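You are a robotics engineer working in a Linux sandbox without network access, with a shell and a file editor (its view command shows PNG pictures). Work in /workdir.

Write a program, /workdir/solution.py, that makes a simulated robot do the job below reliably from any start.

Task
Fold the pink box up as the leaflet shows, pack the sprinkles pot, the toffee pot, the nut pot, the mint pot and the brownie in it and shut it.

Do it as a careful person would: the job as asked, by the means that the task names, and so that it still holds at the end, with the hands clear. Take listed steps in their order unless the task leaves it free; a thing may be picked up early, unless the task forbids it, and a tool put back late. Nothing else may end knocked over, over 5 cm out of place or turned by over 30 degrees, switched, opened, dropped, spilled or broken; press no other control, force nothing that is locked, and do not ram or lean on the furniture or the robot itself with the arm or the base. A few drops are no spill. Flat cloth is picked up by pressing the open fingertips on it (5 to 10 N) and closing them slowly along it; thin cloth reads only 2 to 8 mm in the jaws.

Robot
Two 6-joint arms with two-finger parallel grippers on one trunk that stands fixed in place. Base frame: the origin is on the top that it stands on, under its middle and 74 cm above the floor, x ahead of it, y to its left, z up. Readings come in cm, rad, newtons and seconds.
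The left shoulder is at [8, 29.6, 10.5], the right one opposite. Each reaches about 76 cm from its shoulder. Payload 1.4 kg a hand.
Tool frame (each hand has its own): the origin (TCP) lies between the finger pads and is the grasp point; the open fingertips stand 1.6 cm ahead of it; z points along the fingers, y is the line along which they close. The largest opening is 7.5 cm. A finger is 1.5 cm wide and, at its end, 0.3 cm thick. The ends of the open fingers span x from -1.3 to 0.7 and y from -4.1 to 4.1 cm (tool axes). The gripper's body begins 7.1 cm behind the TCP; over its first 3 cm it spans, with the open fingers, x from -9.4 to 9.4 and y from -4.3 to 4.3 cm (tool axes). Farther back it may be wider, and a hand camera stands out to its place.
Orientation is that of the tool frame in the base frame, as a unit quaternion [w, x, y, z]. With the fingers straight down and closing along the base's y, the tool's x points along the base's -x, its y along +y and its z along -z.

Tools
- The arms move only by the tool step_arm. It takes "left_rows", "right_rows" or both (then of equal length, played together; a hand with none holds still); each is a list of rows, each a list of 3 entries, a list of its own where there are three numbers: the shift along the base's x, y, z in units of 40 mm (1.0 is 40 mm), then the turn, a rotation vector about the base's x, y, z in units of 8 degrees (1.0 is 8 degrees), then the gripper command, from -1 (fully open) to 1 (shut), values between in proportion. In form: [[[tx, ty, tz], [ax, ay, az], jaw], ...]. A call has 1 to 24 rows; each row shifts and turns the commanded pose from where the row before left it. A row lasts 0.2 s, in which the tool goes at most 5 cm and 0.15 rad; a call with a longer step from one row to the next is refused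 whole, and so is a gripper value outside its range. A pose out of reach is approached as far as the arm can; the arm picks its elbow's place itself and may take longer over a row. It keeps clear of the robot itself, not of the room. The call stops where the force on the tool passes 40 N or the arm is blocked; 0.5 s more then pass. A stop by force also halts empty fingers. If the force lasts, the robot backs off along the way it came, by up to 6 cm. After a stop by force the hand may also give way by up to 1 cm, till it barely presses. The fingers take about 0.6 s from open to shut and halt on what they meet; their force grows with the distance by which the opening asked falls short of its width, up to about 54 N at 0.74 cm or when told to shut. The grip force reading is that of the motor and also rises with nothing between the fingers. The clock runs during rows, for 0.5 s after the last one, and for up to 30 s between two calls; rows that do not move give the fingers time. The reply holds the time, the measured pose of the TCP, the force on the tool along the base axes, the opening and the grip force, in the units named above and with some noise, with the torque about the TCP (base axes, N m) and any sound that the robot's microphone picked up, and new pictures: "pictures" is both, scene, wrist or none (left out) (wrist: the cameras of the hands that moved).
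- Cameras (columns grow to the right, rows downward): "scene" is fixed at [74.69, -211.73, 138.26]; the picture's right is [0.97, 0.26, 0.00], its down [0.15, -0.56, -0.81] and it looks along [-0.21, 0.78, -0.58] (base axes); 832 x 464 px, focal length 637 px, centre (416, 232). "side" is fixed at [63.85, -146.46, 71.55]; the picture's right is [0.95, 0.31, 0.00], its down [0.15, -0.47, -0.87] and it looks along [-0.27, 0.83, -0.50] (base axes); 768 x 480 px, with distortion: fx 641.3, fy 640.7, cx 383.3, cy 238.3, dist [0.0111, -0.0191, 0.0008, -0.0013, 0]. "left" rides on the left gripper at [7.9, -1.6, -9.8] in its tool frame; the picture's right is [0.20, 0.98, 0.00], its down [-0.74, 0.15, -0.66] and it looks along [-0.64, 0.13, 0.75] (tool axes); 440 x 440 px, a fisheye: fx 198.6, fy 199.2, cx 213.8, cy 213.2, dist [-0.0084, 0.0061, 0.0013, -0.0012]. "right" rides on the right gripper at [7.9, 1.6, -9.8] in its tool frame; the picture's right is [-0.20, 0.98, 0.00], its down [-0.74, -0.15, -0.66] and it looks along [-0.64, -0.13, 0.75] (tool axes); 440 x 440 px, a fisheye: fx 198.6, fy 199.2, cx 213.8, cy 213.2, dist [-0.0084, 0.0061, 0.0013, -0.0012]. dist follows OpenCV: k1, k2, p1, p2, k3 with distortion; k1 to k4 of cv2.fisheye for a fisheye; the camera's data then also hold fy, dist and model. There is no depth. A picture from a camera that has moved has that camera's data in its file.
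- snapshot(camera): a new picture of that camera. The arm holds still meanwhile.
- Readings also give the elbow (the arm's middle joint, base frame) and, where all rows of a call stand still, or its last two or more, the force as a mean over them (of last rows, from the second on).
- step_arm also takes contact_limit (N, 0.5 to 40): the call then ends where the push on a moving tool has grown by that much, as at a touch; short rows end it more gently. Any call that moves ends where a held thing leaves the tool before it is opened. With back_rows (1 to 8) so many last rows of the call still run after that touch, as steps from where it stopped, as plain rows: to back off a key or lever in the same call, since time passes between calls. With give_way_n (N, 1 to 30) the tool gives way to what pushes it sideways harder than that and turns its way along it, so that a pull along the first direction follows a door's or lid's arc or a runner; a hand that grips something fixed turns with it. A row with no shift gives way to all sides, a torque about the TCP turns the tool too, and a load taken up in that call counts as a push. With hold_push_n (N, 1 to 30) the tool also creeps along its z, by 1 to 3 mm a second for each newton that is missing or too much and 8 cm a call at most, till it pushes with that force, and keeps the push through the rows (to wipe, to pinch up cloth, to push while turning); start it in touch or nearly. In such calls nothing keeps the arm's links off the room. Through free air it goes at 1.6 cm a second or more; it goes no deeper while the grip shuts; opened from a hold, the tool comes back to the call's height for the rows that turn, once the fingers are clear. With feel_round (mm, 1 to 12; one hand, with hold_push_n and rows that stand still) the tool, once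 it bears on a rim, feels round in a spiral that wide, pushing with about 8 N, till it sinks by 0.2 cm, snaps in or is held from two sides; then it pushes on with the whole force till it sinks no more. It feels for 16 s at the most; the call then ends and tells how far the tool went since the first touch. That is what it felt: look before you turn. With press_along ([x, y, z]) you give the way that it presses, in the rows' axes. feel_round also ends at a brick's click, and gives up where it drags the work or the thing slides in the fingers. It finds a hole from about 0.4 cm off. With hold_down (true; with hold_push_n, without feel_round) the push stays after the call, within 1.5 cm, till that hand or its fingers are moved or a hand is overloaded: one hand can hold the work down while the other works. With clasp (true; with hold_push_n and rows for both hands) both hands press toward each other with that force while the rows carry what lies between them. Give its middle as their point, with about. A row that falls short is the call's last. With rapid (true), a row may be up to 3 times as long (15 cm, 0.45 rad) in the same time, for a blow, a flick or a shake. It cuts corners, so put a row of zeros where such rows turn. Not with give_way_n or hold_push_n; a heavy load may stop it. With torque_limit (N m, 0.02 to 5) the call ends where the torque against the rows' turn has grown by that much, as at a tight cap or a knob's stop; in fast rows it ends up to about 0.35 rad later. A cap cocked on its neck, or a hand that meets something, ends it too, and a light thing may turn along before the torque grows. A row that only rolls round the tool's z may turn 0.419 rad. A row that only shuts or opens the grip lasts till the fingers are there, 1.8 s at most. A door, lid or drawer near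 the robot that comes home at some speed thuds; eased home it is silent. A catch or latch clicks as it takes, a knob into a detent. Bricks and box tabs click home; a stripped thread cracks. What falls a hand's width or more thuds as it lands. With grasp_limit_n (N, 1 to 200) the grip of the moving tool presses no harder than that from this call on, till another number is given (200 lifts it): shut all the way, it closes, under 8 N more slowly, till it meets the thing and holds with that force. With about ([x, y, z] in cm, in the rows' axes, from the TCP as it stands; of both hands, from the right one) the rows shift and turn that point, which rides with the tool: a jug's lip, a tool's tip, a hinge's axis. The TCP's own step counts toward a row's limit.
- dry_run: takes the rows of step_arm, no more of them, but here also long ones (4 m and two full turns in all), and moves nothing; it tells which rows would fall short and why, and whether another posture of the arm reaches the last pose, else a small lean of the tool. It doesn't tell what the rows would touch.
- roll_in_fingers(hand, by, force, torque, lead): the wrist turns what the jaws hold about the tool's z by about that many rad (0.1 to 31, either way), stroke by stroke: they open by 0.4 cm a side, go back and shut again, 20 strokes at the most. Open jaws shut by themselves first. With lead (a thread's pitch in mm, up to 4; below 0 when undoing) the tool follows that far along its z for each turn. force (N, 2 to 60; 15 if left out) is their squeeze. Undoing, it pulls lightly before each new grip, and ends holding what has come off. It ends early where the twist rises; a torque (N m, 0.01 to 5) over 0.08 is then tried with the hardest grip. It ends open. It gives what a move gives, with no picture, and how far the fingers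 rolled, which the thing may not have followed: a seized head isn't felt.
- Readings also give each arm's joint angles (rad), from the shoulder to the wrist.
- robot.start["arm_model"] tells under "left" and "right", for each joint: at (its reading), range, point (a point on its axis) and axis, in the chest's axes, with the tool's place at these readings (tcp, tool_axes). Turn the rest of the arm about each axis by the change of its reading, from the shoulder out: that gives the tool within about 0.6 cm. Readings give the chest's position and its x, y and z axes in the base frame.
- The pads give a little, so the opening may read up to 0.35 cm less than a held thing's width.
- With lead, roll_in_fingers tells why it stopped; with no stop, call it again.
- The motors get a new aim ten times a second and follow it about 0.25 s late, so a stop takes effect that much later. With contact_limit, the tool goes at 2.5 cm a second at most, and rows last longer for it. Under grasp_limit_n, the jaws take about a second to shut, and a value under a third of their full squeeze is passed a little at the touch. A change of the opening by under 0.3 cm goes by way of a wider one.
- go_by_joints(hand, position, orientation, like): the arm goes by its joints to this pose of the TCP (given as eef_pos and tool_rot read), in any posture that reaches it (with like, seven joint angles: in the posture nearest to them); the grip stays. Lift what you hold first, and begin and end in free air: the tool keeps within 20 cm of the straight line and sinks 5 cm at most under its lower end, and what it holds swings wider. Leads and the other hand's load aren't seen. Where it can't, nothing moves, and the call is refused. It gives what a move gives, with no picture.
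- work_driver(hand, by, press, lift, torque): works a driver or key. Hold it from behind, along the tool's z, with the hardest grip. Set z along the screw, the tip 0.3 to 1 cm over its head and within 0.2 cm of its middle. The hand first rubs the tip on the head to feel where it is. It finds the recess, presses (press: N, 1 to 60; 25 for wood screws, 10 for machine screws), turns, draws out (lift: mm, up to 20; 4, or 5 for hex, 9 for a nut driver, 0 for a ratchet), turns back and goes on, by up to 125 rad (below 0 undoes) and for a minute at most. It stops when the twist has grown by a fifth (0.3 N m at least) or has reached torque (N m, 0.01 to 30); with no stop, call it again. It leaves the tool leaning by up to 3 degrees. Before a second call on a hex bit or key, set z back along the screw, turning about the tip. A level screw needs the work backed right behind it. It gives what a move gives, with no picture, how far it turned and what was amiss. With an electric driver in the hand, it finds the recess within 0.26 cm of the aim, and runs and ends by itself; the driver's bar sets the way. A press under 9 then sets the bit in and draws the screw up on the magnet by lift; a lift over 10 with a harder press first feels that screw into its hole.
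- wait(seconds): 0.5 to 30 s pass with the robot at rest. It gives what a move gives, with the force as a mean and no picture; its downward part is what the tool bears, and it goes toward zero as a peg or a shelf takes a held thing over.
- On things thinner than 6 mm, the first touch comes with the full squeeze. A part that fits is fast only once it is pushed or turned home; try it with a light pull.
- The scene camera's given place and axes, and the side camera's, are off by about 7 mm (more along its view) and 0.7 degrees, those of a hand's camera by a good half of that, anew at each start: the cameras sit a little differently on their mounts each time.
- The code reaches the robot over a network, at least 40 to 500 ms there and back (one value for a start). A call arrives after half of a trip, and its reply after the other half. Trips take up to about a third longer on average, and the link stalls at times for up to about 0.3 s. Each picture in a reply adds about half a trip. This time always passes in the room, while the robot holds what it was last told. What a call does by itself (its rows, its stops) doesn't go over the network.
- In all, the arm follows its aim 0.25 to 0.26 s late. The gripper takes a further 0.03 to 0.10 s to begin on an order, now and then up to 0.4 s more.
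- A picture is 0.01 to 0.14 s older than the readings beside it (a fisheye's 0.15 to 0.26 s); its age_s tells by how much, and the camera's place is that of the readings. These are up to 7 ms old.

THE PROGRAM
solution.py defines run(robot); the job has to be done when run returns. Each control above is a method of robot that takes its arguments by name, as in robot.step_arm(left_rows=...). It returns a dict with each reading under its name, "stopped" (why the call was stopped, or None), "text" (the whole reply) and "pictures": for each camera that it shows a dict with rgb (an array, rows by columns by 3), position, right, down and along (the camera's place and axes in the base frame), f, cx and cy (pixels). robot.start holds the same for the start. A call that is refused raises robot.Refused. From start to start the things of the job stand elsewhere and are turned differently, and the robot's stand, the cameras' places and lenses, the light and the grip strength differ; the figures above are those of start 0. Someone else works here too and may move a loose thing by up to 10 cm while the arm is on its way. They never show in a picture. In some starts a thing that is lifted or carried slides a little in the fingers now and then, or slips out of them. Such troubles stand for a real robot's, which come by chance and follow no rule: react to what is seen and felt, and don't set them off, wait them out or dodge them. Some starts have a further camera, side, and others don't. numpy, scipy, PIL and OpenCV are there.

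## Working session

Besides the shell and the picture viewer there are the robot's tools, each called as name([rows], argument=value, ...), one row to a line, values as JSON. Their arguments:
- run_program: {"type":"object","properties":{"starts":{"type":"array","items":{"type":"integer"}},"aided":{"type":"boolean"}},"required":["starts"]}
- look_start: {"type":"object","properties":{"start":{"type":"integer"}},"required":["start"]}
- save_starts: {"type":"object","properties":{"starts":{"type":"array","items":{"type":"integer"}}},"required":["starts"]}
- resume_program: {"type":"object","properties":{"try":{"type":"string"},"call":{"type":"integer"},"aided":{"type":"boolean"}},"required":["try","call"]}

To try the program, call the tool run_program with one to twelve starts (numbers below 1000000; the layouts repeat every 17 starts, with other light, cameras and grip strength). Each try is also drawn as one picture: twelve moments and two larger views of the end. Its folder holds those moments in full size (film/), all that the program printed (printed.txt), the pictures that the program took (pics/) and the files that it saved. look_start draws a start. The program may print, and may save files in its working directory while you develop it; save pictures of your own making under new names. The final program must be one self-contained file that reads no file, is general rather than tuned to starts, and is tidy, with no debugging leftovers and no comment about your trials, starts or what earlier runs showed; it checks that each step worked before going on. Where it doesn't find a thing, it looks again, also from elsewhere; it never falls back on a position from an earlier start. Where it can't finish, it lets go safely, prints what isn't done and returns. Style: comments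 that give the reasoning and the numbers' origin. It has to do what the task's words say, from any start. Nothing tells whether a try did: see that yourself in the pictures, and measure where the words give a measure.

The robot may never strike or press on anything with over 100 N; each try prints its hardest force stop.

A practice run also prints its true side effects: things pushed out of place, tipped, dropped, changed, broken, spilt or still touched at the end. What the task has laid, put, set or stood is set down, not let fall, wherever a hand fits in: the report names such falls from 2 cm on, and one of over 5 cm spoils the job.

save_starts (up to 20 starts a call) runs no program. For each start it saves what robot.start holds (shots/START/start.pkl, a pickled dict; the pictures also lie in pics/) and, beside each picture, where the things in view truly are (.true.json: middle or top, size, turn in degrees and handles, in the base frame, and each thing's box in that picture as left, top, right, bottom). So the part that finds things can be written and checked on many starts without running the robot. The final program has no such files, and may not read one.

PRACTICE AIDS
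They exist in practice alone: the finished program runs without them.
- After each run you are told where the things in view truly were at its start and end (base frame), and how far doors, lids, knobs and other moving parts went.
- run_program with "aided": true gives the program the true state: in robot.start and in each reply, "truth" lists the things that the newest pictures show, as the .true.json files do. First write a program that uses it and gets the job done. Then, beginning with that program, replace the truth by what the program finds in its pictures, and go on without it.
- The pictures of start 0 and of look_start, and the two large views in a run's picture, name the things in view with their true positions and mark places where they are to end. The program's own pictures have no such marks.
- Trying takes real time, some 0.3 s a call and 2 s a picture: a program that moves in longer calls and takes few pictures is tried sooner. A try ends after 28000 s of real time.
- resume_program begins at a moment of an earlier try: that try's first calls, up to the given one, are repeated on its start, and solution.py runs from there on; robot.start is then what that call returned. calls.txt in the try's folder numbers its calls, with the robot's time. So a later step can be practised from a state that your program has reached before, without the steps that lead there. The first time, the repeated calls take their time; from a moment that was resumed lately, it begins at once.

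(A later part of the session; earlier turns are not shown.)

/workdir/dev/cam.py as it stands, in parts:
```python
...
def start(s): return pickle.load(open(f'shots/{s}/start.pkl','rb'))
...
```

View /workdir/pics/top.png

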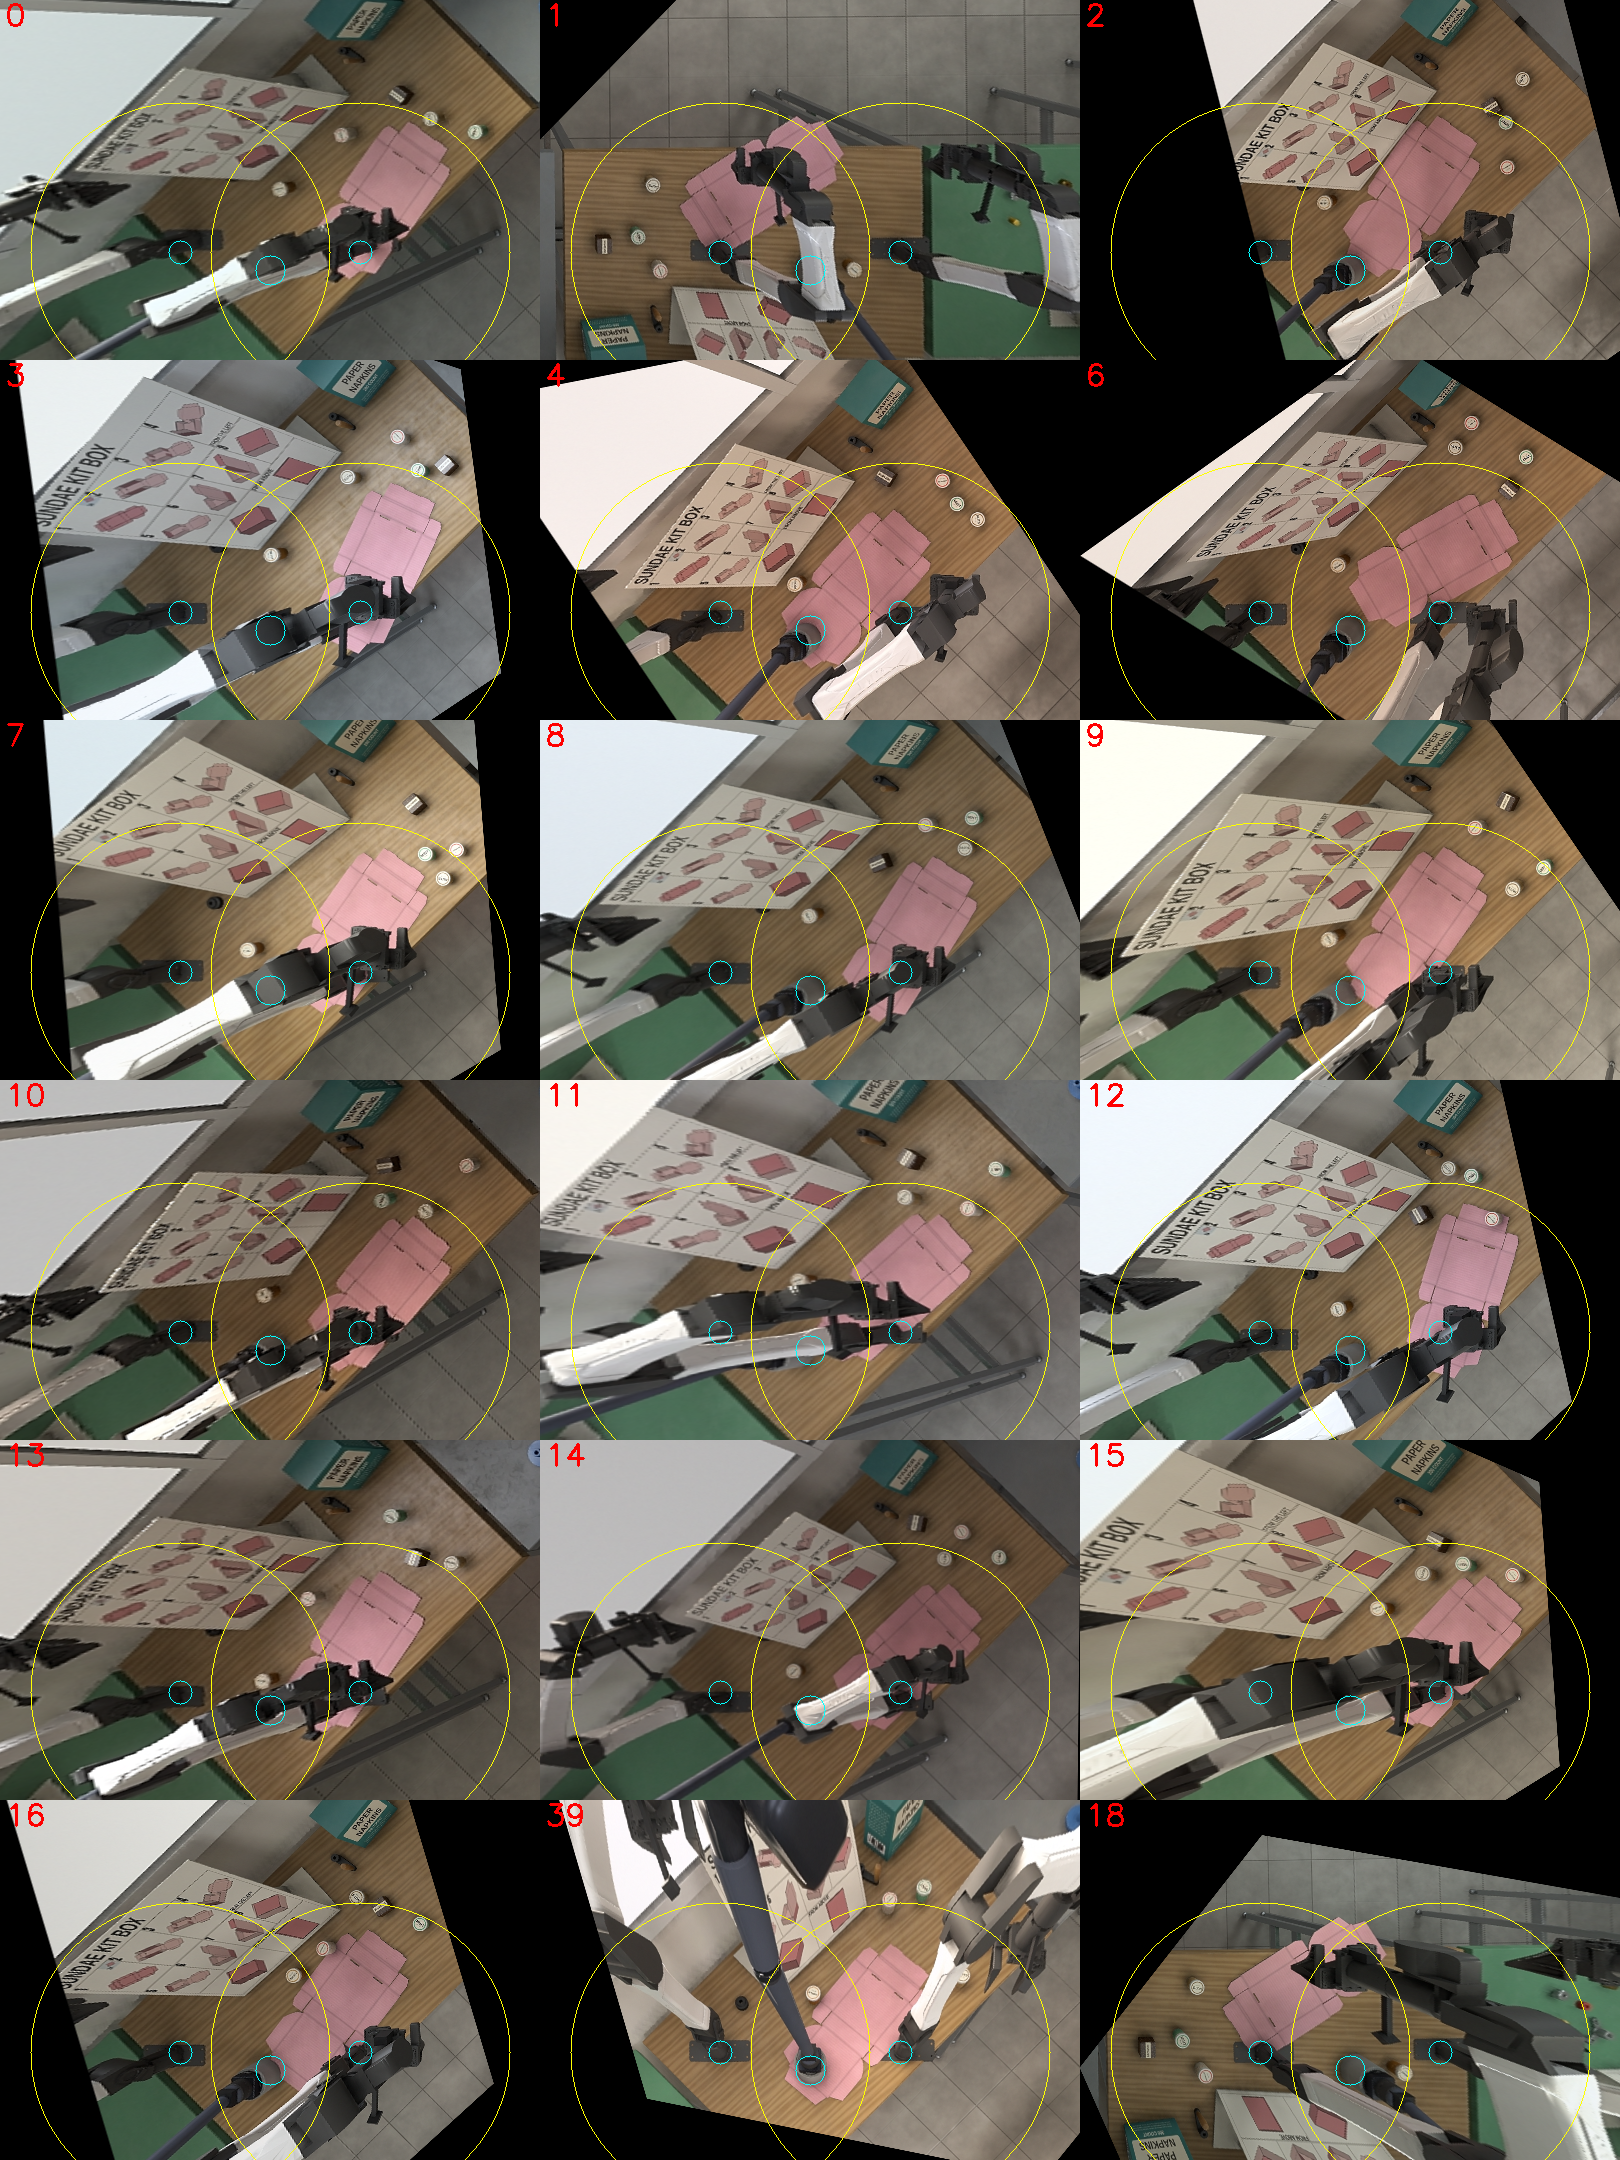

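```bash
cd /workdir; cat > dev/lib0.py <<'EOF'
import numpy as np, cv2, math, time
from scipy.spatial.transform import Rotation as Rot
np.set_printoptions(precision=2,suppress=True,linewidth=200)
def q2R(q): return Rot.from_quat([q[1],q[2],q[3],q[0]]).as_matrix()
def R2q(R):
    q=Rot.from_matrix(R).as_quat(); return [float(q[3]),float(q[0]),float(q[1]),float(q[2])]
def rot(ax,deg): return Rot.from_rotvec(np.asarray(ax,float)/np.linalg.norm(ax)*np.radians(deg)).as_matrix()
def unit(v): v=np.asarray(v,float); return v/np.linalg.norm(v)
def frame(z,x):
    z=unit(z); x=np.asarray(x,float); x=unit(x-z*(x@z)); return np.stack([x,np.cross(z,x),z],1)
X,Y,Z=np.eye(3)
class Arm:
    def __init__(s,robot,name):
        s.robot=robot; s.n=name; s.r=robot.start; s.sync(); s.jaw=s.jaw_of(s.r[name+'_opening'])
    def jaw_of(s,o): return float(np.clip(1-2*o/7.5,-1,1))
    def sync(s): s.p=s.pos(); s.R=s.rot()
    def pos(s): return np.array(s.r[s.n+'_eef_pos'])
    def rot(s): return q2R(s.r[s.n+'_tool_rot'])
    def rows(s,way,v=3.0,w=7.0):
        rows=[]
        for p,R,o in way:
            p=s.p if p is None else np.asarray(p,float); R=s.R if R is None else R
            j=s.jaw if o is None else s.jaw_of(o)
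            d=p-s.p; rv=np.degrees(Rot.from_matrix(R@s.R.T).as_rotvec())
            n=max(1,int(np.ceil(max(np.linalg.norm(d)/v,np.linalg.norm(rv)/w))))
            for i in range(n): rows.append([(d/n/4).tolist(),(rv/n/8).tolist(),s.jaw+(j-s.jaw)*(i+1)/n])
            s.p,s.R,s.jaw=p,R,j
        return rows
    def path(s,way,v=3.0,w=7.0,tag='',pictures='none',**kw):
        rows=s.rows(way,v,w)
        while rows:
            part,rows=rows[:24],rows[24:]
            s.r=s.robot.step_arm(**{s.n+'_rows':part},pictures='none' if rows else pictures,**kw)
            if s.r['stopped']: break
        s.show(tag)
        if s.r['stopped']: s.sync()
        return s.r
    def go(s,p=None,R=None,o=None,**kw): return s.path([(p,R,o)],**kw)
    def show(s,tag=''):
        r=s.r; n=s.n
        e=np.degrees(Rot.from_matrix(s.rot()@s.R.T).as_rotvec())
        print(f"{tag:12s} t={r['clock']:.1f} {n[0]} cmd{s.p} err{s.pos()-s.p} rerr{e.round(1)} F{r[n+'_wrist_force']} o={r[n+'_opening']} g={r[n+'_grip_force']} {r['stopped'] or ''}", [l for l in r['text'].split('\n') if 'sound' in l or 'heard' in l] or '')
def parts(r):
    out=[]
    for t in r.get('truth',[]):
        if 'moves' in t: out.append(f"{t['name'][9:]}={t['now']:.0f}")
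        elif t['name']=='pink box': out.append(f"BOX {t['centre']} yaw {t['yaw']} tilt {t['tilt']}")
    print('     truth:',', '.join(out))
class Box:
    def __init__(s,r): s.update(r)
    def update(s,r):
        for t in r.get('truth',[]):
            if t['name']=='pink box':
                s.c=np.array([t['centre'][0],t['centre'][1],0.]); s.yaw=t['yaw']; s.R=rot(Z,s.yaw)
    def P(s,x,y,z): return s.c+s.R@np.array([x,y,z],float)
    def V(s,x,y,z): return s.R@np.array([x,y,z],float)
EOF
cat > dev/e1.py <<'EOF'
def run(robot):
    print(robot.start['truth'] if 'truth' in robot.start else None)
    import os; print(os.getcwd(), os.listdir('.'))
    a=Arm(robot,'right'); b=Box(robot.start)
    Rd=frame(-Z,b.V(0,1,0))
    r=a.go(b.P(0,0,20),Rd,tag='above',pictures='both'); parts(r); print(r['text'])
    r=a.go(b.P(0,-8,22),rot(b.V(1,0,0),35)@Rd,tag='look',pictures='wrist'); parts(r)
    r=a.go(b.P(0,0,4),Rd,tag='low',pictures='wrist'); parts(r)
    for z in [3,2.5,2,1.5,1,0.5,0]:
        a.go(b.P(0,0,z),tag=f'z{z}')
    r=robot.snapshot(camera='right'); parts(r)
    r=a.go(b.P(2,-6,0),v=1,tag='drag',pictures='both'); parts(r)
    r=a.go(b.P(6,-6,0),rot(Z,15)@Rd,v=1,w=3,tag='drag',pictures='both'); parts(r)
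    r=a.go(b.P(6,-6,15),tag='up',pictures='both'); parts(r)
EOF
cat dev/lib0.py dev/e1.py > solution.py
```

```text
(no output)
```

run_program(starts=[8], aided=true)

```text
start 8: the program ran to its end; ended at 15 s after 14 calls; force stops 0; side effects: none; picture: runs/003_start8/film.png
truly, at the start (base frame, cm): pink box middle [24.2, -37.0, 0.2], turned 58.0 degrees; sprinkles pot middle [55.9, -40.4, 1.4], turned 70.0 degrees; pink box inside top [24.1, -36.9, 0.3], turned 58.0 degrees; toffee pot middle [26.2, -2.6, 1.4], turned 29.0 degrees; nut pot middle [48.3, -53.3, 1.4], turned -91.0 degrees; mint pot middle [58.1, -55.6, 1.4], turned -99.0 degrees; brownie middle [43.2, -24.4, 1.2], turned 114.0 degrees; pink box left side middle [18.2, -46.5, 0.2], turned to 0.0 degrees (shut 90.0, open 0.0); pink box left front ear middle [28.2, -52.8, 0.2], turned to -0.0 degrees (shut 90.0, open 0.0); black shaft seal middle [28.3, 15.6, 0.7], turned -43.0 degrees; pink box left back ear middle [8.3, -40.3, 0.2], turned to 0.0 degrees (shut 90.0, open 0.0); pink box front wall middle [34.1, -43.3, 0.2], turned to -0.0 degrees (shut 90.0, open 0.0); pink box wall top middle [36.6, -44.8, 0.2], turned to -0.0 degrees (shut 90.0, open 0.0); pink box back wall middle [14.3, -30.8, 0.2], turned to -0.0 degrees (shut 90.0, open 0.0); pink box inner wall middle [39.0, -46.3, 0.2], turned to -0.0 degrees (shut 90.0, open 0.0); pink box left lid wing middle [-0.9, -33.3, 0.2], turned to 0.0 degrees (shut 90.0, open 0.0)
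truly, at the end (base frame, cm): pink box middle [24.2, -37.0, 0.2], turned 58.0 degrees; sprinkles pot middle [55.9, -40.4, 1.4], turned 70.0 degrees; pink box inside top [24.1, -36.9, 0.3], turned 58.0 degrees; toffee pot middle [26.2, -2.6, 1.4], turned 29.0 degrees; nut pot middle [48.3, -53.3, 1.4], turned -91.0 degrees; mint pot middle [58.1, -55.6, 1.4], turned -99.0 degrees; brownie middle [43.2, -24.4, 1.2], turned 114.0 degrees; black shaft seal middle [28.3, 15.6, 0.7], turned -43.0 degrees; pink box front wall middle [34.1, -43.3, 0.2], turned to -0.0 degrees (shut 90.0, open 0.0); pink box wall top middle [36.6, -44.8, 0.2], turned to -0.0 degrees (shut 90.0, open 0.0); pink box left side middle [18.2, -46.5, 0.2], turned to 0.0 degrees (shut 90.0, open 0.0); pink box right side middle [30.2, -27.5, 0.2], turned to 0.0 degrees (shut 90.0, open 0.0); pink box left front ear middle [28.2, -52.8, 0.2], turned to -0.0 degrees (shut 90.0, open 0.0); pink box right front ear middle [40.1, -33.8, 0.2], turned to -0.0 degrees (shut 90.0, open 0.0); pink box inner wall middle [39.0, -46.3, 0.2], turned to -0.0 degrees (shut 90.0, open 0.0); pink box back wall middle [14.3, -30.8, 0.2], turned to -0.0 degrees (shut 90.0, open 0.0)
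truly, parts that move: pink box left side turns from 90 (shut) to 0 (open) degrees: 0 at the start, 0 to 0 on the way, 0 at the end; pink box left front ear turns from 90 (shut) to 0 (open) degrees: -0 at the start, -0 to -0 on the way, -0 at the end; pink box left back ear turns from 90 (shut) to 0 (open) degrees: 0 at the start, 0 to 0 on the way, 0 at the end; pink box front wall turns from 90 (shut) to 0 (open) degrees: -0 at the start, -0 to -0 on the way, -0 at the end; pink box wall top turns from 90 (shut) to 0 (open) degrees: -0 at the start, -0 to -0 on the way, -0 at the end; pink box back wall turns from 90 (shut) to 0 (open) degrees: -0 at the start, -0 to -0 on the way, -0 at the end; pink box inner wall turns from 90 (shut) to 0 (open) degrees: -0 at the start, -0 to -0 on the way, -0 at the end; pink box left lid wing turns from 90 (shut) to 0 (open) degrees: 0 at the start, 0 to 0 on the way, 0 at the end
22.  ] err[-9.33 -1.13 -4.4 ] rerr[-15.9 -31.    9.9] F[-2.8, 1.3, -0.8] o=7.52 g=0.0  
     truth: BOX [24.2, -37.0, 0.2] yaw 58.0 tilt 0, left side=0, left front ear=-0, front wall=-0, left back ear=0, back wall=-0, wall top=-0, right side=0, inner wall=-0
low          t=4.0 r cmd[ 24.2 -37.    4. ] err[-6.11 -3.32  5.14] rerr[ -9.5 -11.9   9.1] F[1.2, -0.9, 1.2] o=7.52 g=0.1  
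     truth: BOX [24.2, -37.0, 0.2] yaw 58.0 tilt 0, left side=0, left back ear=0, back wall=-0, left front ear=-0, front wall=-0, right side=0, wall top=-0, right back ear=0
z3           t=4.8 r cmd[ 24.2 -37.    3. ] err[-5.9  -3.47  6.17] rerr[ -9.9 -12.4   9.2] F[1.2, 0.3, 0.4] o=7.52 g=0.0  
z2.5         t=5.6 r cmd[ 24.2 -37.    2.5] err[-5.9  -3.47  6.66] rerr[ -9.9 -12.4   9.2] F[0.5, -0.3, 1.4] o=7.52 g=0.1  
z2           t=6.4 r cmd[ 24.2 -37.    2. ] err[-5.9  -3.47  7.16] rerr[ -9.9 -12.4   9.2] F[0.9, -0.1, 0.1] o=7.52 g=0.1  
z1.5         t=7.2 r cmd[ 24.2 -37.    1.5] err[-5.9  -3.47  7.66] rerr[ -9.9 -12.4   9.2] F[1.1, 0.1, 1.1] o=7.52 g=0.0  
z1           t=8.0 r cmd[ 24.2 -37.    1. ] err[-5.91 -3.47  8.15] rerr[ -9.9 -12.4   9.2] F[1.5, 0.3, 0.1] o=7.52 g=0.1  
z0.5         t=8.8 r cmd[ 24.2 -37.    0.5] err[-5.91 -3.47  8.65] rerr[ -9.9 -12.4   9.2] F[1.9, 0.1, 0.2] o=7.52 g=0.1  
z0           t=9.6 r cmd[ 24.2 -37.    0. ] err[-5.91 -3.47  9.15] rerr[ -9.9 -12.4   9.2] F[0.8, 0.5, 0.5] o=7.52 g=0.1  
     truth: BOX [24.2, -37.0, 0.2] yaw 58.0 tilt 0, left side=0, left back ear=0, back wall=-0, left front ear=-0, front wall=-0, right side=0, wall top=-0, right back ear=0
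drag         t=11.7 r cmd[ 30.35 -38.48   0.  ] err[-6.   -3.17  8.97] rerr[ -9.2 -12.8  10.3] F[-2.0, 0.1, -1.4] o=7.52 g=0.0  
     truth: BOX [24.2, -37.0, 0.2] yaw 58.0 tilt 0, left side=0, front wall=-0, left front ear=-0, wall top=-0, back wall=-0, right side=0, inner wall=-0, left back ear=0
drag         t=13.4 r cmd[ 32.47 -35.09   0.  ] err[-6.   -3.47  9.03] rerr[ -6.4 -14.6   8.8] F[-1.7, 0.3, -1.6] o=7.52 g=0.1  
     truth: BOX [24.2, -37.0, 0.2] yaw 58.0 tilt 0, front wall=-0, left side=0, right side=0, wall top=-0, left front ear=-0, back wall=-0, right front ear=-0, inner wall=-0
up           t=15.1 r cmd[ 32.47 -35.09  15.  ] err[-5.16 -3.71  9.08] rerr[ -7.2 -16.8   9.4] F[-1.1, 1.6, -1.3] o=7.52 g=0.1  
     truth: BOX [24.2, -37.0, 0.2] yaw 58.0 tilt 0, front wall=-0, wall top=-0, left side=0, right side=0, left front ear=-0, inner wall=-0, right front ear=-0, back wall=-0
```

```bash
cd /workdir; ls runs/003_start8 runs/003_start8/*/; cut -c1-600 runs/003_start8/printed.txt | head -40; cat runs/003_start8/calls.txt | cut -c1-200
```

```text
runs/003_start8:
calls.txt
film
film.png
pics
printed.txt
solution.py

runs/003_start8/film/:
00_0s.png
01_2s.png
02_2s.png
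03_7s.png
04_7s.png
05_12s.png
06_12s.png
07_13s.png
08_13s.png
09_15s.png
10_15s.png
11_15s.png

runs/003_start8/pics/:
000_left.json
000_left.png
000_right.json
000_right.png
000_scene.json
000_scene.png
000_side.json
000_side.png
001_right.json
001_right.png
001_scene.json
001_scene.png
002_right.json
002_right.png
003_right.json
003_right.png
012_right.json
012_right.png
013_right.json
013_right.png
013_scene.json
013_scene.png
014_right.json
014_right.png
014_scene.json
014_scene.png
015_right.json
015_right.png
015_scene.json
015_scene.png
[{'name': 'pink box', 'centre': [24.2, -37.0, 0.2], 'size': [17.3, 18.3, 0.3], 'yaw': 58.0, 'tilt': 0, 'foot_top_z': [0.0, 0.3]}, {'name': 'sprinkles pot', 'centre': [55.9, -40.4, 1.4], 'size': [4.6, 4.6, 2.7], 'yaw': 70.0, 'tilt': 0, 'foot_top_z': [0.0, 2.7]}, {'name': 'pink box inside', 'top': [24.1, -36.9, 0.3], 'size': [14.6, 14.6], 'yaw': 58.0}, {'name': 'toffee pot', 'centre': [26.2, -2.6, 1.4], 'size': [4.6, 4.6, 2.7], 'yaw': 29.0, 'tilt': 0, 'foot_top_z': [0.0, 2.7]}, {'name': 'nut pot', 'centre': [48.3, -53.3, 1.4], 'size': [4.6, 4.6, 2.7], 'yaw': -91.0, 'tilt': 0, 'foot_top_z': [0.0,
/workdir/runs/003_start8 ['.link', 'solution.py', 'printed.txt', 'pics']
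above        t=1.6 r cmd[ 24.2 -37.   20. ] err[-2.64 -5.54 -2.42] rerr[-0.3 -0.3 11.6] F[-1.1, 0.1, -0.5] o=7.52 g=0.0  
     truth: BOX [24.2, -37.0, 0.2] yaw 58.0 tilt 0, left side=0, left front ear=-0, front wall=-0, left back ear=0, back wall=-0, wall top=-0, right side=0, inner wall=-0
clock: 1.6
left_eef_pos: [30.17, 24.14, 18.11]
left_tool_rot: [0.244, 0.007, 0.968, -0.063]
left_wrist_force: [0.1, 0.3, 0.0]
left_torque: [0.05, 0.04, 0.02]
left_opening: 7.51
left_grip_force: 0.0
left_joint angles: [0.18, -0.368, 0.0, 1.937, 1.066, 1.532, 0.178]
left_elbow: [-1.48, 31.53, 35.46]
right_eef_pos: [21.56, -42.54, 17.58]
right_tool_rot: [0.003, 0.177, 0.984, -0.002]
right_wrist_force: [-1.1, 0.1, -0.5]
right_torque: [-0.03, -0.02, 0.03]
right_opening: 7.52
right_grip_force: 0.0
right_joint angles: [-0.62, -0.103, 0.0, 1.719, 1.518, 1.573, -0.264]
right_elbow: [5.31, -29.65, 37.06]
right hand out of reach, approached as far as the arm can: row 5 (row 5: joint 4 at its end (1 is at the shoulder); short by 0.7 cm and 0.017 rad)
right joints allow a turn about the tool's z of: [1.222, -0.698]
chest position: [0.0, -0.02, 10.5]
chest axes: [[1.0, 0.0, 0.0], [0.0, 1.0, 0.0], [0.0, 0.0, 1.0]]
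look         t=2.6 r cmd[ 30.98 -41.24  22.  ] err[-9.33 -1.13 -4.4 ] rerr[-15.9 -31.    9.9] F[-2.8, 1.3, -0.8] o=7.52 g=0.0  
     truth: BOX [24.2, -37.0, 0.2] yaw 58.0 tilt 0, left side=0, left front ear=-0, front wall=-0, left back ear=0, back wall=-0, wall top=-0, right side=0, inner wall=-0
low          t=4.0 r cmd[ 24.2 -37.    4. ] err[-6.11 -3.32  5.14] rerr[ -9.5 -11.9   9.1] F[1.2, -0.9, 1.2] o=7.52 g=0.1  
     truth: BOX [24.2, -37.0, 0.2] yaw 58.0 tilt 0, left side=0, left back ear=0, back wall=-0, left front ear=-0, front wall=-0, right side=0, wall top=-0, right back ear=0
z3           t=4.8 r cmd[ 24.2 -37.    3. ] err[-5.9  -3.47  6.17] rerr[ -9.9 -12.4   9.2] F[1.2, 0.3, 0.4] o=7.52 g=0.0  
z2.5         t=5.6 r cmd[ 24.2 -37.    2.5] err[-5.9  -3.47  6.66] rerr[ -9.9 -12.4   9.2] F[0.5, -0.3, 1.4] o=7.52 g=0.1  
z2           t=6.4 r cmd[ 24.2 -37.    2. ] err[-5.9  -3.47  7.16] rerr[ -9.9 -12.4   9.2] F[0.9, -0.1, 0.1] o=7.52 g=0.1  
z1.5         t=7.2 r cmd[ 24.2 -37.    1.5] err[-5.9  -3.47  7.66] rerr[ -9.9 -12.4   9.2] F[1.1, 0.1, 1.1] o=7.52 g=0.0  
z1           t=8.0 r cmd[ 24.2 -37.    1. ] err[-5.91 -3.47  8.15] rerr[ -9.9 -12.4   9.2] F[1.5, 0.3, 0.1] o=7.52 g=0.1  
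z0.5         t=8.8 r cmd[ 24.2 -37.    0.5] err[-5.91 -3.47  8.65] rerr[ -9.9 -12.4   9.2] F[1.9, 0.1, 0.2] o=7.52 g=0.1  
z0           t=9.6 r cmd[ 24.2 -37.    0. ] err[-5.91 -3.47  9.15] rerr[ -9.9 -12.4   9.2] F[0.8, 0.5, 0.5] o=7.52 g=0.1  
     truth: BOX [24.2, -37.0, 0.2] yaw 58.0 tilt 0, left side=0, left back ear=0, back wall=-0, left front ear=-0, front wall=-0, right side=0, wall top=-0, right back ear=0
drag         t=11.7 r cmd[ 30.35 -38.48   0.  ] err[-6.   -3.17  8.97] rerr[ -9.2 -12.8  10.3] F[-2.0, 0.1, -1.4] o=7.52 g=0.0  
     truth: BOX [24.2, -37.0, 0.2] yaw 58.0 tilt 0, left side=0, front wall=-0, left front ear=-0, wall top=-0, back wall=-0, right side=0, inner wall=-0, left back ear=0
drag         t=13.4 r cmd[ 32.47 -35.09   0.  ] err[-6.   -3.47  9.03] rerr[ -6.4 -14.6   8.8] F[-1.7, 0.3, -1.6] o=7.52 g=0.1  
1 1.6 s step_arm
2 2.6 s step_arm
3 4.0 s step_arm
4 4.8 s step_arm
5 5.6 s step_arm
6 6.4 s step_arm
7 7.2 s step_arm
8 8.0 s step_arm
9 8.8 s step_arm
10 9.6 s step_arm
11 9.6 s snapshot
12 11.7 s step_arm
13 13.4 s step_arm
14 15.1 s step_arm
```

View /workdir/runs/003_start8/film.png

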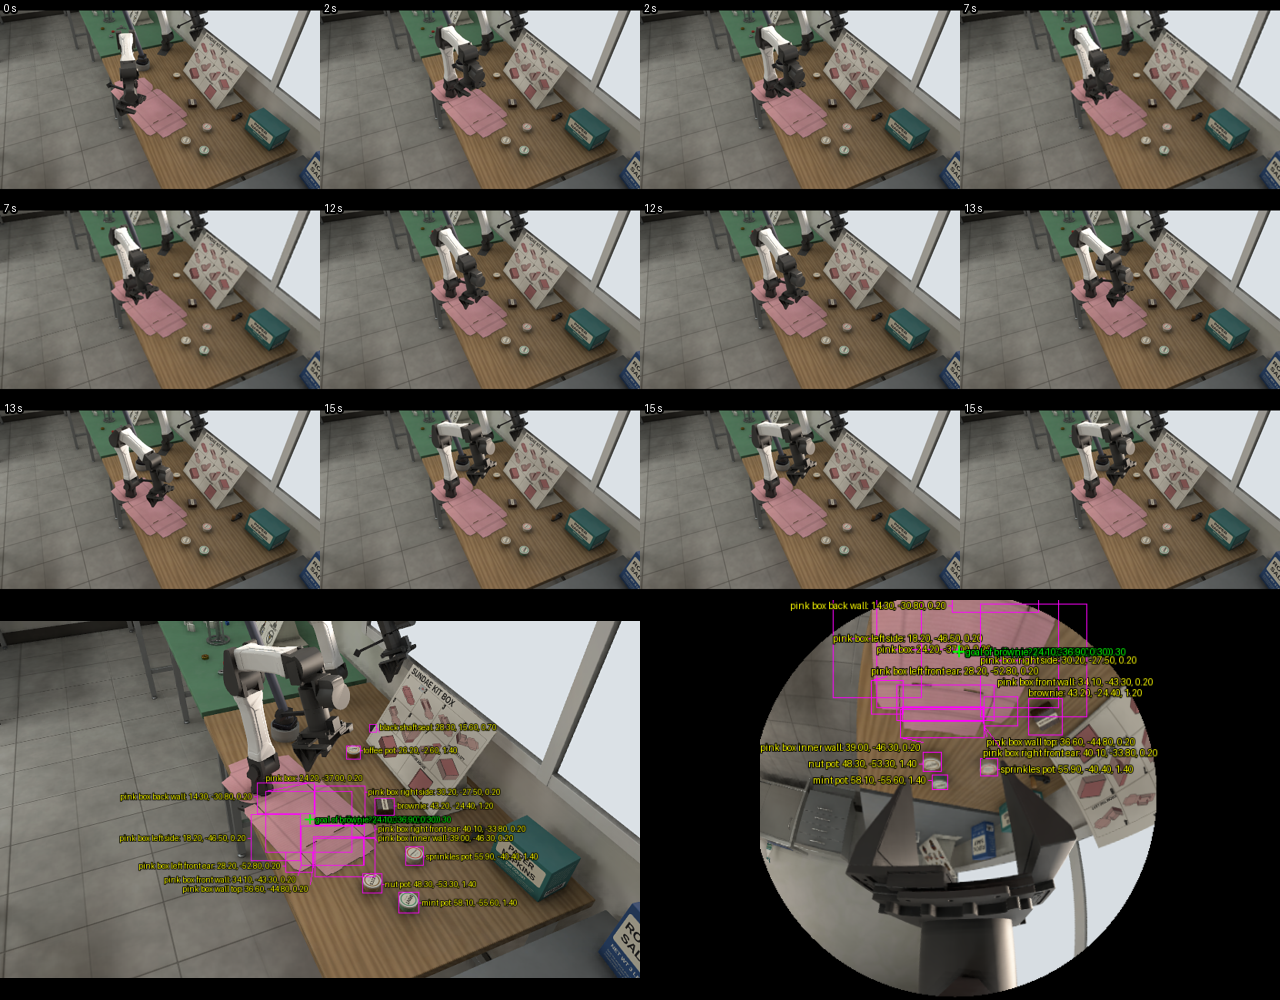

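```bash
cd /workdir; cat > dev/kin.py <<'EOF'
import numpy as np
from scipy.spatial.transform import Rotation as Rot
def fk(model,q):
    R=np.eye(3); t=np.zeros(3)
    for i in range(7):
        ax=np.array(model['axis'][i]); 
        if not ax.any(): continue
        ax=ax/np.linalg.norm(ax); p=np.array(model['point'][i])
        Ri=Rot.from_rotvec(ax*(q[i]-model['at'][i])).as_matrix()
        t=R@(p-Ri@p)+t; R=R@Ri
    return R@np.array(model['tcp'])+t+[0,0,10.5], R@np.array(model['tool_axes']).T
EOF
python3 -c "
import sys; sys.path.insert(0,'dev')
from cam import *; from kin import *
np.set_printoptions(precision=3,suppress=True,linewidth=200)
for s in (0,1,4):
  for h in ('left','right'):
    m=start(s)['arm_model'][h]
    def pts(q):
        R=np.eye(3); t=np.zeros(3); out=[]
        for i in range(7):
            ax=np.array(m['axis'][i]); 
            if not ax.any(): continue
            ax=ax/np.linalg.norm(ax); p=np.array(m['point'][i]); out.append(np.r_[R@p+t,R@ax])
            Ri=Rot.from_rotvec(ax*(q[i]-m['at'][i])).as_matrix()
            t=R@(p-Ri@p)+t; R=R@Ri
        return np.array(out)
    q=[0,0,0,np.pi/2,np.pi/2,np.pi/2,0]
    print(s,h,fk(m,q)[0],fk(m,q)[1].ravel())
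    if s==0: print(pts(q))
"; grep -n "out of reach" -r runs/003_start8/printed.txt
```

```text
0 left [28.103 30.003 18.882] [-1.  0.  0.  0.  1.  0. -0.  0. -1.]
[[ 6.    30.    -4.09   0.     0.    -1.   ]
 [ 8.003 29.997  0.     0.     1.     0.   ]
 [ 7.999 29.995 26.405  0.     1.    -0.   ]
 [32.503 29.997 32.404  0.     1.     0.   ]
 [36.453 30.    25.012  1.    -0.     0.   ]
 [32.501 30.    21.48  -0.    -0.     1.   ]]
0 right [ 28.103 -30.     18.878] [-1. -0.  0. -0.  1.  0. -0.  0. -1.]
[[  6.    -30.     -4.09    0.      0.      1.   ]
 [  7.996 -29.999   0.     -0.      1.      0.   ]
 [  7.999 -29.996  26.407  -0.      1.      0.   ]
 [ 32.495 -29.996  32.4    -0.      1.     -0.   ]
 [ 36.454 -29.999  24.999  -1.     -0.     -0.   ]
 [ 32.503 -30.002  21.469   0.      0.     -1.   ]]
1 left [28.097 30.001 18.875] [-1.  0.  0. -0.  1. -0. -0.  0. -1.]
1 right [ 28.104 -29.999  18.869] [-1.  0.  0. -0.  1. -0.  0. -0. -1.]
4 left [28.097 30.003 18.87 ] [-1.  0. -0.  0.  1.  0. -0.  0. -1.]
4 right [ 28.104 -30.002  18.871] [-1.  0.  0.  0.  1. -0. -0. -0. -1.]
22:right hand out of reach, approached as far as the arm can: row 5 (row 5: joint 4 at its end (1 is at the shoulder); short by 0.7 cm and 0.017 rad)
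```

```bash
cd /workdir; cat >> dev/kin.py <<'EOF'
import math
LO=np.array([-2.583,-1.536,0.035,-1.536,0.035,-2.059]); HI=np.array([3.019,2.059,3.054,1.536,3.107,2.059])
def ik(hand,p,R):
    """joint angles (6) or None; and margin"""
    s=1 if hand=='right' else -1
    M=np.diag([1,s,1.]); p=M@np.asarray(p,float); R=M@R@M
    W=p-16.62*R[:,2]-4.4*R[:,0]-np.array([6,-30,10.5])
    q1=math.atan2(W[1],W[0]); c,sn=math.cos(q1),math.sin(q1)
    A=np.array([[c,sn,0],[-sn,c,0],[0,0,1]]); W=A@W; Rl=A@R; z=Rl[:,2]
    pitch=math.atan2(z[0],z[2])%(2*math.pi)
    q5=math.pi/2-math.asin(z[1])
    u=W[0]-2-7.4*math.sin(pitch); v=W[2]-7.4*math.cos(pitch)
    d=math.hypot(u,v); l1,l2=26.4,25.224
    ce=(d*d-l1*l1-l2*l2)/(2*l1*l2)
    if abs(ce)>1: return None
    e=math.acos(ce); q2=math.atan2(u,v)-math.atan2(l2*math.sin(e),l1+l2*ce); q3=e+0.2402
    q4=pitch-q2-q3
    x0=np.array([math.cos(pitch),0,-math.sin(pitch)]); y0=np.cross(z,x0)
    q6=math.atan2(Rl[:,0]@y0,Rl[:,0]@x0)
    return np.array([q1,q2,q3,q4,q5,q6])
def margin(hand,p,R):
    q=ik(hand,p,R)
    if q is None: return -9
    return min((q-LO).min(),(HI-q).min(),q[2]-0.2402)
EOF
python3 -c "
import sys; sys.path.insert(0,'dev')
from cam import *; from kin import *; from lib0 import *
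rng=np.random.default_rng(0)
for h in ('left','right'):
    m=start(0)['arm_model'][h]
    for i in range(3):
        q=np.array([0,0.5,1.6,0.8,1.57,0])+rng.uniform(-.6,.6,6)
        p,R=fk(m,np.r_[q[:2],0,q[2:]]); print(q,ik(h,p,R))
print('tilt (tip outward +) : radial range of TCP for camera toward base')
for z in (1,5,10,15,20,25):
  for tilt in (-60,-45,-30,-15,0,15,30,45,60,75):
    R=rot(Y,-tilt)@frame(-Z,-X)
    ok=[r for r in range(5,85) if margin('right',[6+r,-30,z],R)>0.03]
    print(f'{tilt}:{(ok[0],ok[-1]) if ok else None}',end=' ')
  print('z',z)
"
```

```text
[0.16 0.22 1.05 0.22 1.95 0.5 ] [0.16 0.22 1.05 0.22 1.95 0.5 ]
[ 0.13  0.78  1.65  1.32  1.95 -0.6 ] [ 0.13  0.78  1.65  1.32  1.95 -0.6 ]
[ 0.43 -0.06  1.88  0.41  2.01  0.05] [ 0.43 -0.06  1.88  0.41  2.01  0.05]
[-0.24  0.41  1.03  0.35  1.77  0.18] [-0.24  0.41  1.03  0.35  1.77  0.18]
[0.14 0.36 2.2  1.38 1.79 0.18] [0.14 0.36 2.2  1.38 1.79 0.18]
[ 0.23  0.37  1.16  1.07  1.6  -0.23] [ 0.23  0.37  1.16  1.07  1.6  -0.23]
tilt (tip outward +) : radial range of TCP for camera toward base
-60:(5, 14) -45:(5, 21) -30:(5, 29) -15:(5, 38) 0:(5, 46) 15:(5, 53) 30:(7, 60) 45:(14, 66) 60:(28, 71) 75:(34, 75) z 1
-60:(5, 9) -45:(5, 15) -30:(5, 24) -15:(5, 35) 0:(5, 44) 15:(5, 52) 30:(5, 58) 45:(12, 65) 60:(18, 71) 75:(32, 75) z 5
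-60:None -45:None -30:None -15:(6, 28) 0:(5, 40) 15:(5, 49) 30:(5, 56) 45:(9, 63) 60:(16, 69) 75:(22, 74) z 10
-60:None -45:None -30:None -15:None 0:(12, 33) 15:(8, 45) 30:(6, 53) 45:(9, 61) 60:(13, 68) 75:(20, 73) z 15
-60:None -45:None -30:None -15:None 0:None 15:(15, 39) 30:(9, 50) 45:(9, 58) 60:(13, 65) 75:(16, 71) z 20
-60:None -45:None -30:None -15:None 0:None 15:None 30:(14, 45) 45:(9, 54) 60:(13, 62) 75:(15, 69) z 25
```

```bash
cd /workdir; python3 - <<'EOF'
s=open('dev/lib0.py').read()
s=s.replace("""            for i in range(n): rows""","""            for i in range(n):
                m=margin(s.n,s.p+d*(i+1)/n,Rot.from_rotvec(np.radians(rv)*(i+1)/n).as_matrix()@s.R)
                if m<0.02: print('   !! margin',round(m,2),s.p+d*(i+1)/n,ik(s.n,s.p+d*(i+1)/n,Rot.from_rotvec(np.radians(rv)*(i+1)/n).as_matrix()@s.R))
                rows""")
s=s.replace("if 'sound' in l or 'heard' in l]","if not l.startswith(('left_','right_','chest','clock')) and 'allow a turn' not in l]")
open('dev/lib0.py','w').write(s)
EOF
cat > dev/e1.py <<'EOF'
def run(robot):
    a=Arm(robot,'right'); b=Box(robot.start)
    Rd=frame(-Z,b.V(0,1,0))
    r=a.go(b.P(0,0,12),Rd,tag='above',pictures='both'); parts(r)
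    r=a.go(b.P(0,0,4),Rd,tag='low',pictures='wrist'); parts(r)
    for z in [3,2.5,2,1.5,1,0.5,0]:
        a.go(b.P(0,0,z),tag=f'z{z}')
    r=robot.snapshot(camera='right'); parts(r)
    r=a.go(b.P(2,-6,0),v=1,tag='drag',pictures='both'); parts(r)
    r=a.go(b.P(6,-6,0),rot(Z,15)@Rd,v=1,w=3,tag='drag',pictures='both'); parts(r)
    r=a.go(b.P(6,-6,10),tag='up',pictures='both'); parts(r)
EOF
cat > b.sh <<'EOF'
cat dev/lib0.py dev/kin.py $1 > solution.py
EOF
sh b.sh dev/e1.py
```

```text
(no output)
```

run_program(starts=[8], aided=true)

```text
start 8: the program ran to its end; ended at 15 s after 13 calls; force stops 3, the hardest at 63 N; side effects: none; picture: runs/004_start8/film.png
truly, at the start (base frame, cm): pink box middle [24.2, -37.0, 0.2], turned 58.0 degrees; sprinkles pot middle [55.9, -40.4, 1.4], turned 70.0 degrees; pink box inside top [24.1, -36.9, 0.3], turned 58.0 degrees; toffee pot middle [26.2, -2.6, 1.4], turned 29.0 degrees; nut pot middle [48.3, -53.3, 1.4], turned -91.0 degrees; mint pot middle [58.1, -55.6, 1.4], turned -99.0 degrees; brownie middle [43.2, -24.4, 1.2], turned 114.0 degrees; pink box left side middle [18.2, -46.5, 0.2], turned to 0.0 degrees (shut 90.0, open 0.0); pink box left front ear middle [28.2, -52.8, 0.2], turned to -0.0 degrees (shut 90.0, open 0.0); black shaft seal middle [28.3, 15.6, 0.7], turned -43.0 degrees; pink box left back ear middle [8.3, -40.3, 0.2], turned to 0.0 degrees (shut 90.0, open 0.0); pink box front wall middle [34.1, -43.3, 0.2], turned to -0.0 degrees (shut 90.0, open 0.0); pink box wall top middle [36.6, -44.8, 0.2], turned to -0.0 degrees (shut 90.0, open 0.0); pink box back wall middle [14.3, -30.8, 0.2], turned to -0.0 degrees (shut 90.0, open 0.0); pink box inner wall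 middle [39.0, -46.3, 0.2], turned to -0.0 degrees (shut 90.0, open 0.0); pink box left lid wing middle [-0.9, -33.3, 0.2], turned to 0.0 degrees (shut 90.0, open 0.0)
truly, at the end (base frame, cm): pink box middle [24.3, -37.0, 0.2], turned 58.0 degrees; sprinkles pot middle [55.9, -40.4, 1.4], turned 70.0 degrees; pink box inside top [24.1, -36.9, 0.3], turned 58.0 degrees; toffee pot middle [26.2, -2.6, 1.4], turned 29.0 degrees; nut pot middle [48.3, -53.3, 1.4], turned -91.0 degrees; mint pot middle [58.1, -55.6, 1.4], turned -99.0 degrees; brownie middle [43.2, -24.4, 1.2], turned 114.0 degrees; pink box right front ear middle [40.2, -33.7, 0.2], turned to 0.0 degrees (shut 90.0, open 0.0); pink box front wall middle [34.2, -43.2, 0.2], turned to 0.0 degrees (shut 90.0, open 0.0); pink box right side middle [30.2, -27.5, 0.2], turned to 0.1 degrees (shut 90.0, open 0.0); pink box wall top middle [36.6, -44.7, 0.2], turned to -0.0 degrees (shut 90.0, open 0.0); pink box inner wall middle [39.1, -46.2, 0.2], turned to -0.0 degrees (shut 90.0, open 0.0); black shaft seal middle [28.3, 15.6, 0.7], turned -43.0 degrees; pink box left front ear middle [28.3, -52.7, 0.2], turned to 0.0 degrees (shut 90.0, open 0.0); pink box left side middle [18.3, -46.5, 0.2], turned to 0.1 degrees (shut 90.0, open 0.0); pink box right back ear middle [20.3, -21.3, 0.2], turned to 0.1 degrees (shut 90.0, open 0.0)
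truly, parts that move: pink box left side turns from 90 (shut) to 0 (open) degrees: 0 at the start, 0 to 0.1 on the way, 0.1 at the end; pink box left front ear turns from 90 (shut) to 0 (open) degrees: -0 at the start, -0 to -0 on the way, 0 at the end; pink box left back ear turns from 90 (shut) to 0 (open) degrees: 0 at the start, 0 to 0.1 on the way, 0.1 at the end; pink box front wall turns from 90 (shut) to 0 (open) degrees: -0 at the start, -0 to -0 on the way, 0 at the end; pink box wall top turns from 90 (shut) to 0 (open) degrees: -0 at the start, -0 to -0 on the way, -0 at the end; pink box back wall turns from 90 (shut) to 0 (open) degrees: -0 at the start, -0 to 0.1 on the way, 0.1 at the end; pink box inner wall turns from 90 (shut) to 0 (open) degrees: -0 at the start, -0 to -0 on the way, -0 at the end; pink box left lid wing turns from 90 (shut) to 0 (open) degrees: 0 at the start, 0 to 0 on the way, 0 at the end
-37.    0.5] err[-0.11  0.06  1.36] rerr[0.1 0.3 0.1] F[2.6, 0.3, 17.7] o=7.45 g=0.1 stopped in row 1 (right hand): the force on the tool passed its limit at 42 N (the readings are from after the stop); the commanded pose is now the measured one ['stops so far: 1, the hardest at 42 N', 'stopped in row 1 (right hand): the force on the tool passed its limit at 42 N (the readings are from after the stop); the commanded pose is now the measured one']
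z0           t=9.9 r cmd[ 24.2 -37.    0. ] err[-0.11  0.06  1.86] rerr[0.  0.1 0. ] F[3.4, 0.3, 18.1] o=7.45 g=0.0 stopped in row 1 (right hand): the force on the tool passed its limit at 63 N (the readings are from after the stop); the commanded pose is now the measured one ['stops so far: 2, the hardest at 63 N', 'stopped in row 1 (right hand): the force on the tool passed its limit at 63 N (the readings are from after the stop); the commanded pose is now the measured one']
     truth: BOX [24.2, -37.0, 0.2] yaw 58.0 tilt 0, right side=0, left side=0, back wall=0, front wall=0, wall top=-0, right back ear=0, left back ear=0, right front ear=-0, left front ear=0
drag         t=12.0 r cmd[ 30.35 -38.48   0.  ] err[-5.48  1.42  1.9 ] rerr[ 4.4 12.8  3. ] F[-5.7, -8.4, 33.6] o=7.38 g=0.0  ['stops so far: 2, the hardest at 63 N']
     truth: BOX [24.2, -37.0, 0.2] yaw 58.0 tilt 0, right side=0, front wall=0, left side=0, back wall=0, wall top=-0, right front ear=0, left front ear=0, right back ear=0, left back ear=0
drag         t=13.6 r cmd[ 32.47 -35.09   0.  ] err[-7.05 -2.23  2.49] rerr[-2.  15.1 -1.6] F[4.2, -3.0, 14.7] o=7.45 g=0.0 stopped in row 5 (right hand): the force on the tool passed its limit at 41 N (the readings are from after the stop); the commanded pose is now the measured one ['stops so far: 3, the hardest at 63 N', 'stopped in row 5 (right hand): the force on the tool passed its limit at 41 N (the readings are from after the stop); the commanded pose is now the measured one']
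     truth: BOX [24.2, -37.0, 0.2] yaw 58.0 tilt 0, front wall=0, right side=0, left side=0, back wall=0, wall top=-0, right front ear=0, left front ear=0, inner wall=-0, right back ear=0
up           t=15.1 r cmd[ 32.47 -35.09  10.  ] err[ 0.5  -0.25 -0.88] rerr[-0.4 -1.6 -0.5] F[-2.3, -0.2, 0.0] o=7.51 g=0.1  ['stops so far: 3, the hardest at 63 N']
     truth: BOX [24.3, -37.0, 0.2] yaw 58.0 tilt 0, right front ear=0, front wall=0, right side=0, wall top=-0, inner wall=-0, left front ear=0, left side=0, right back ear=0
```

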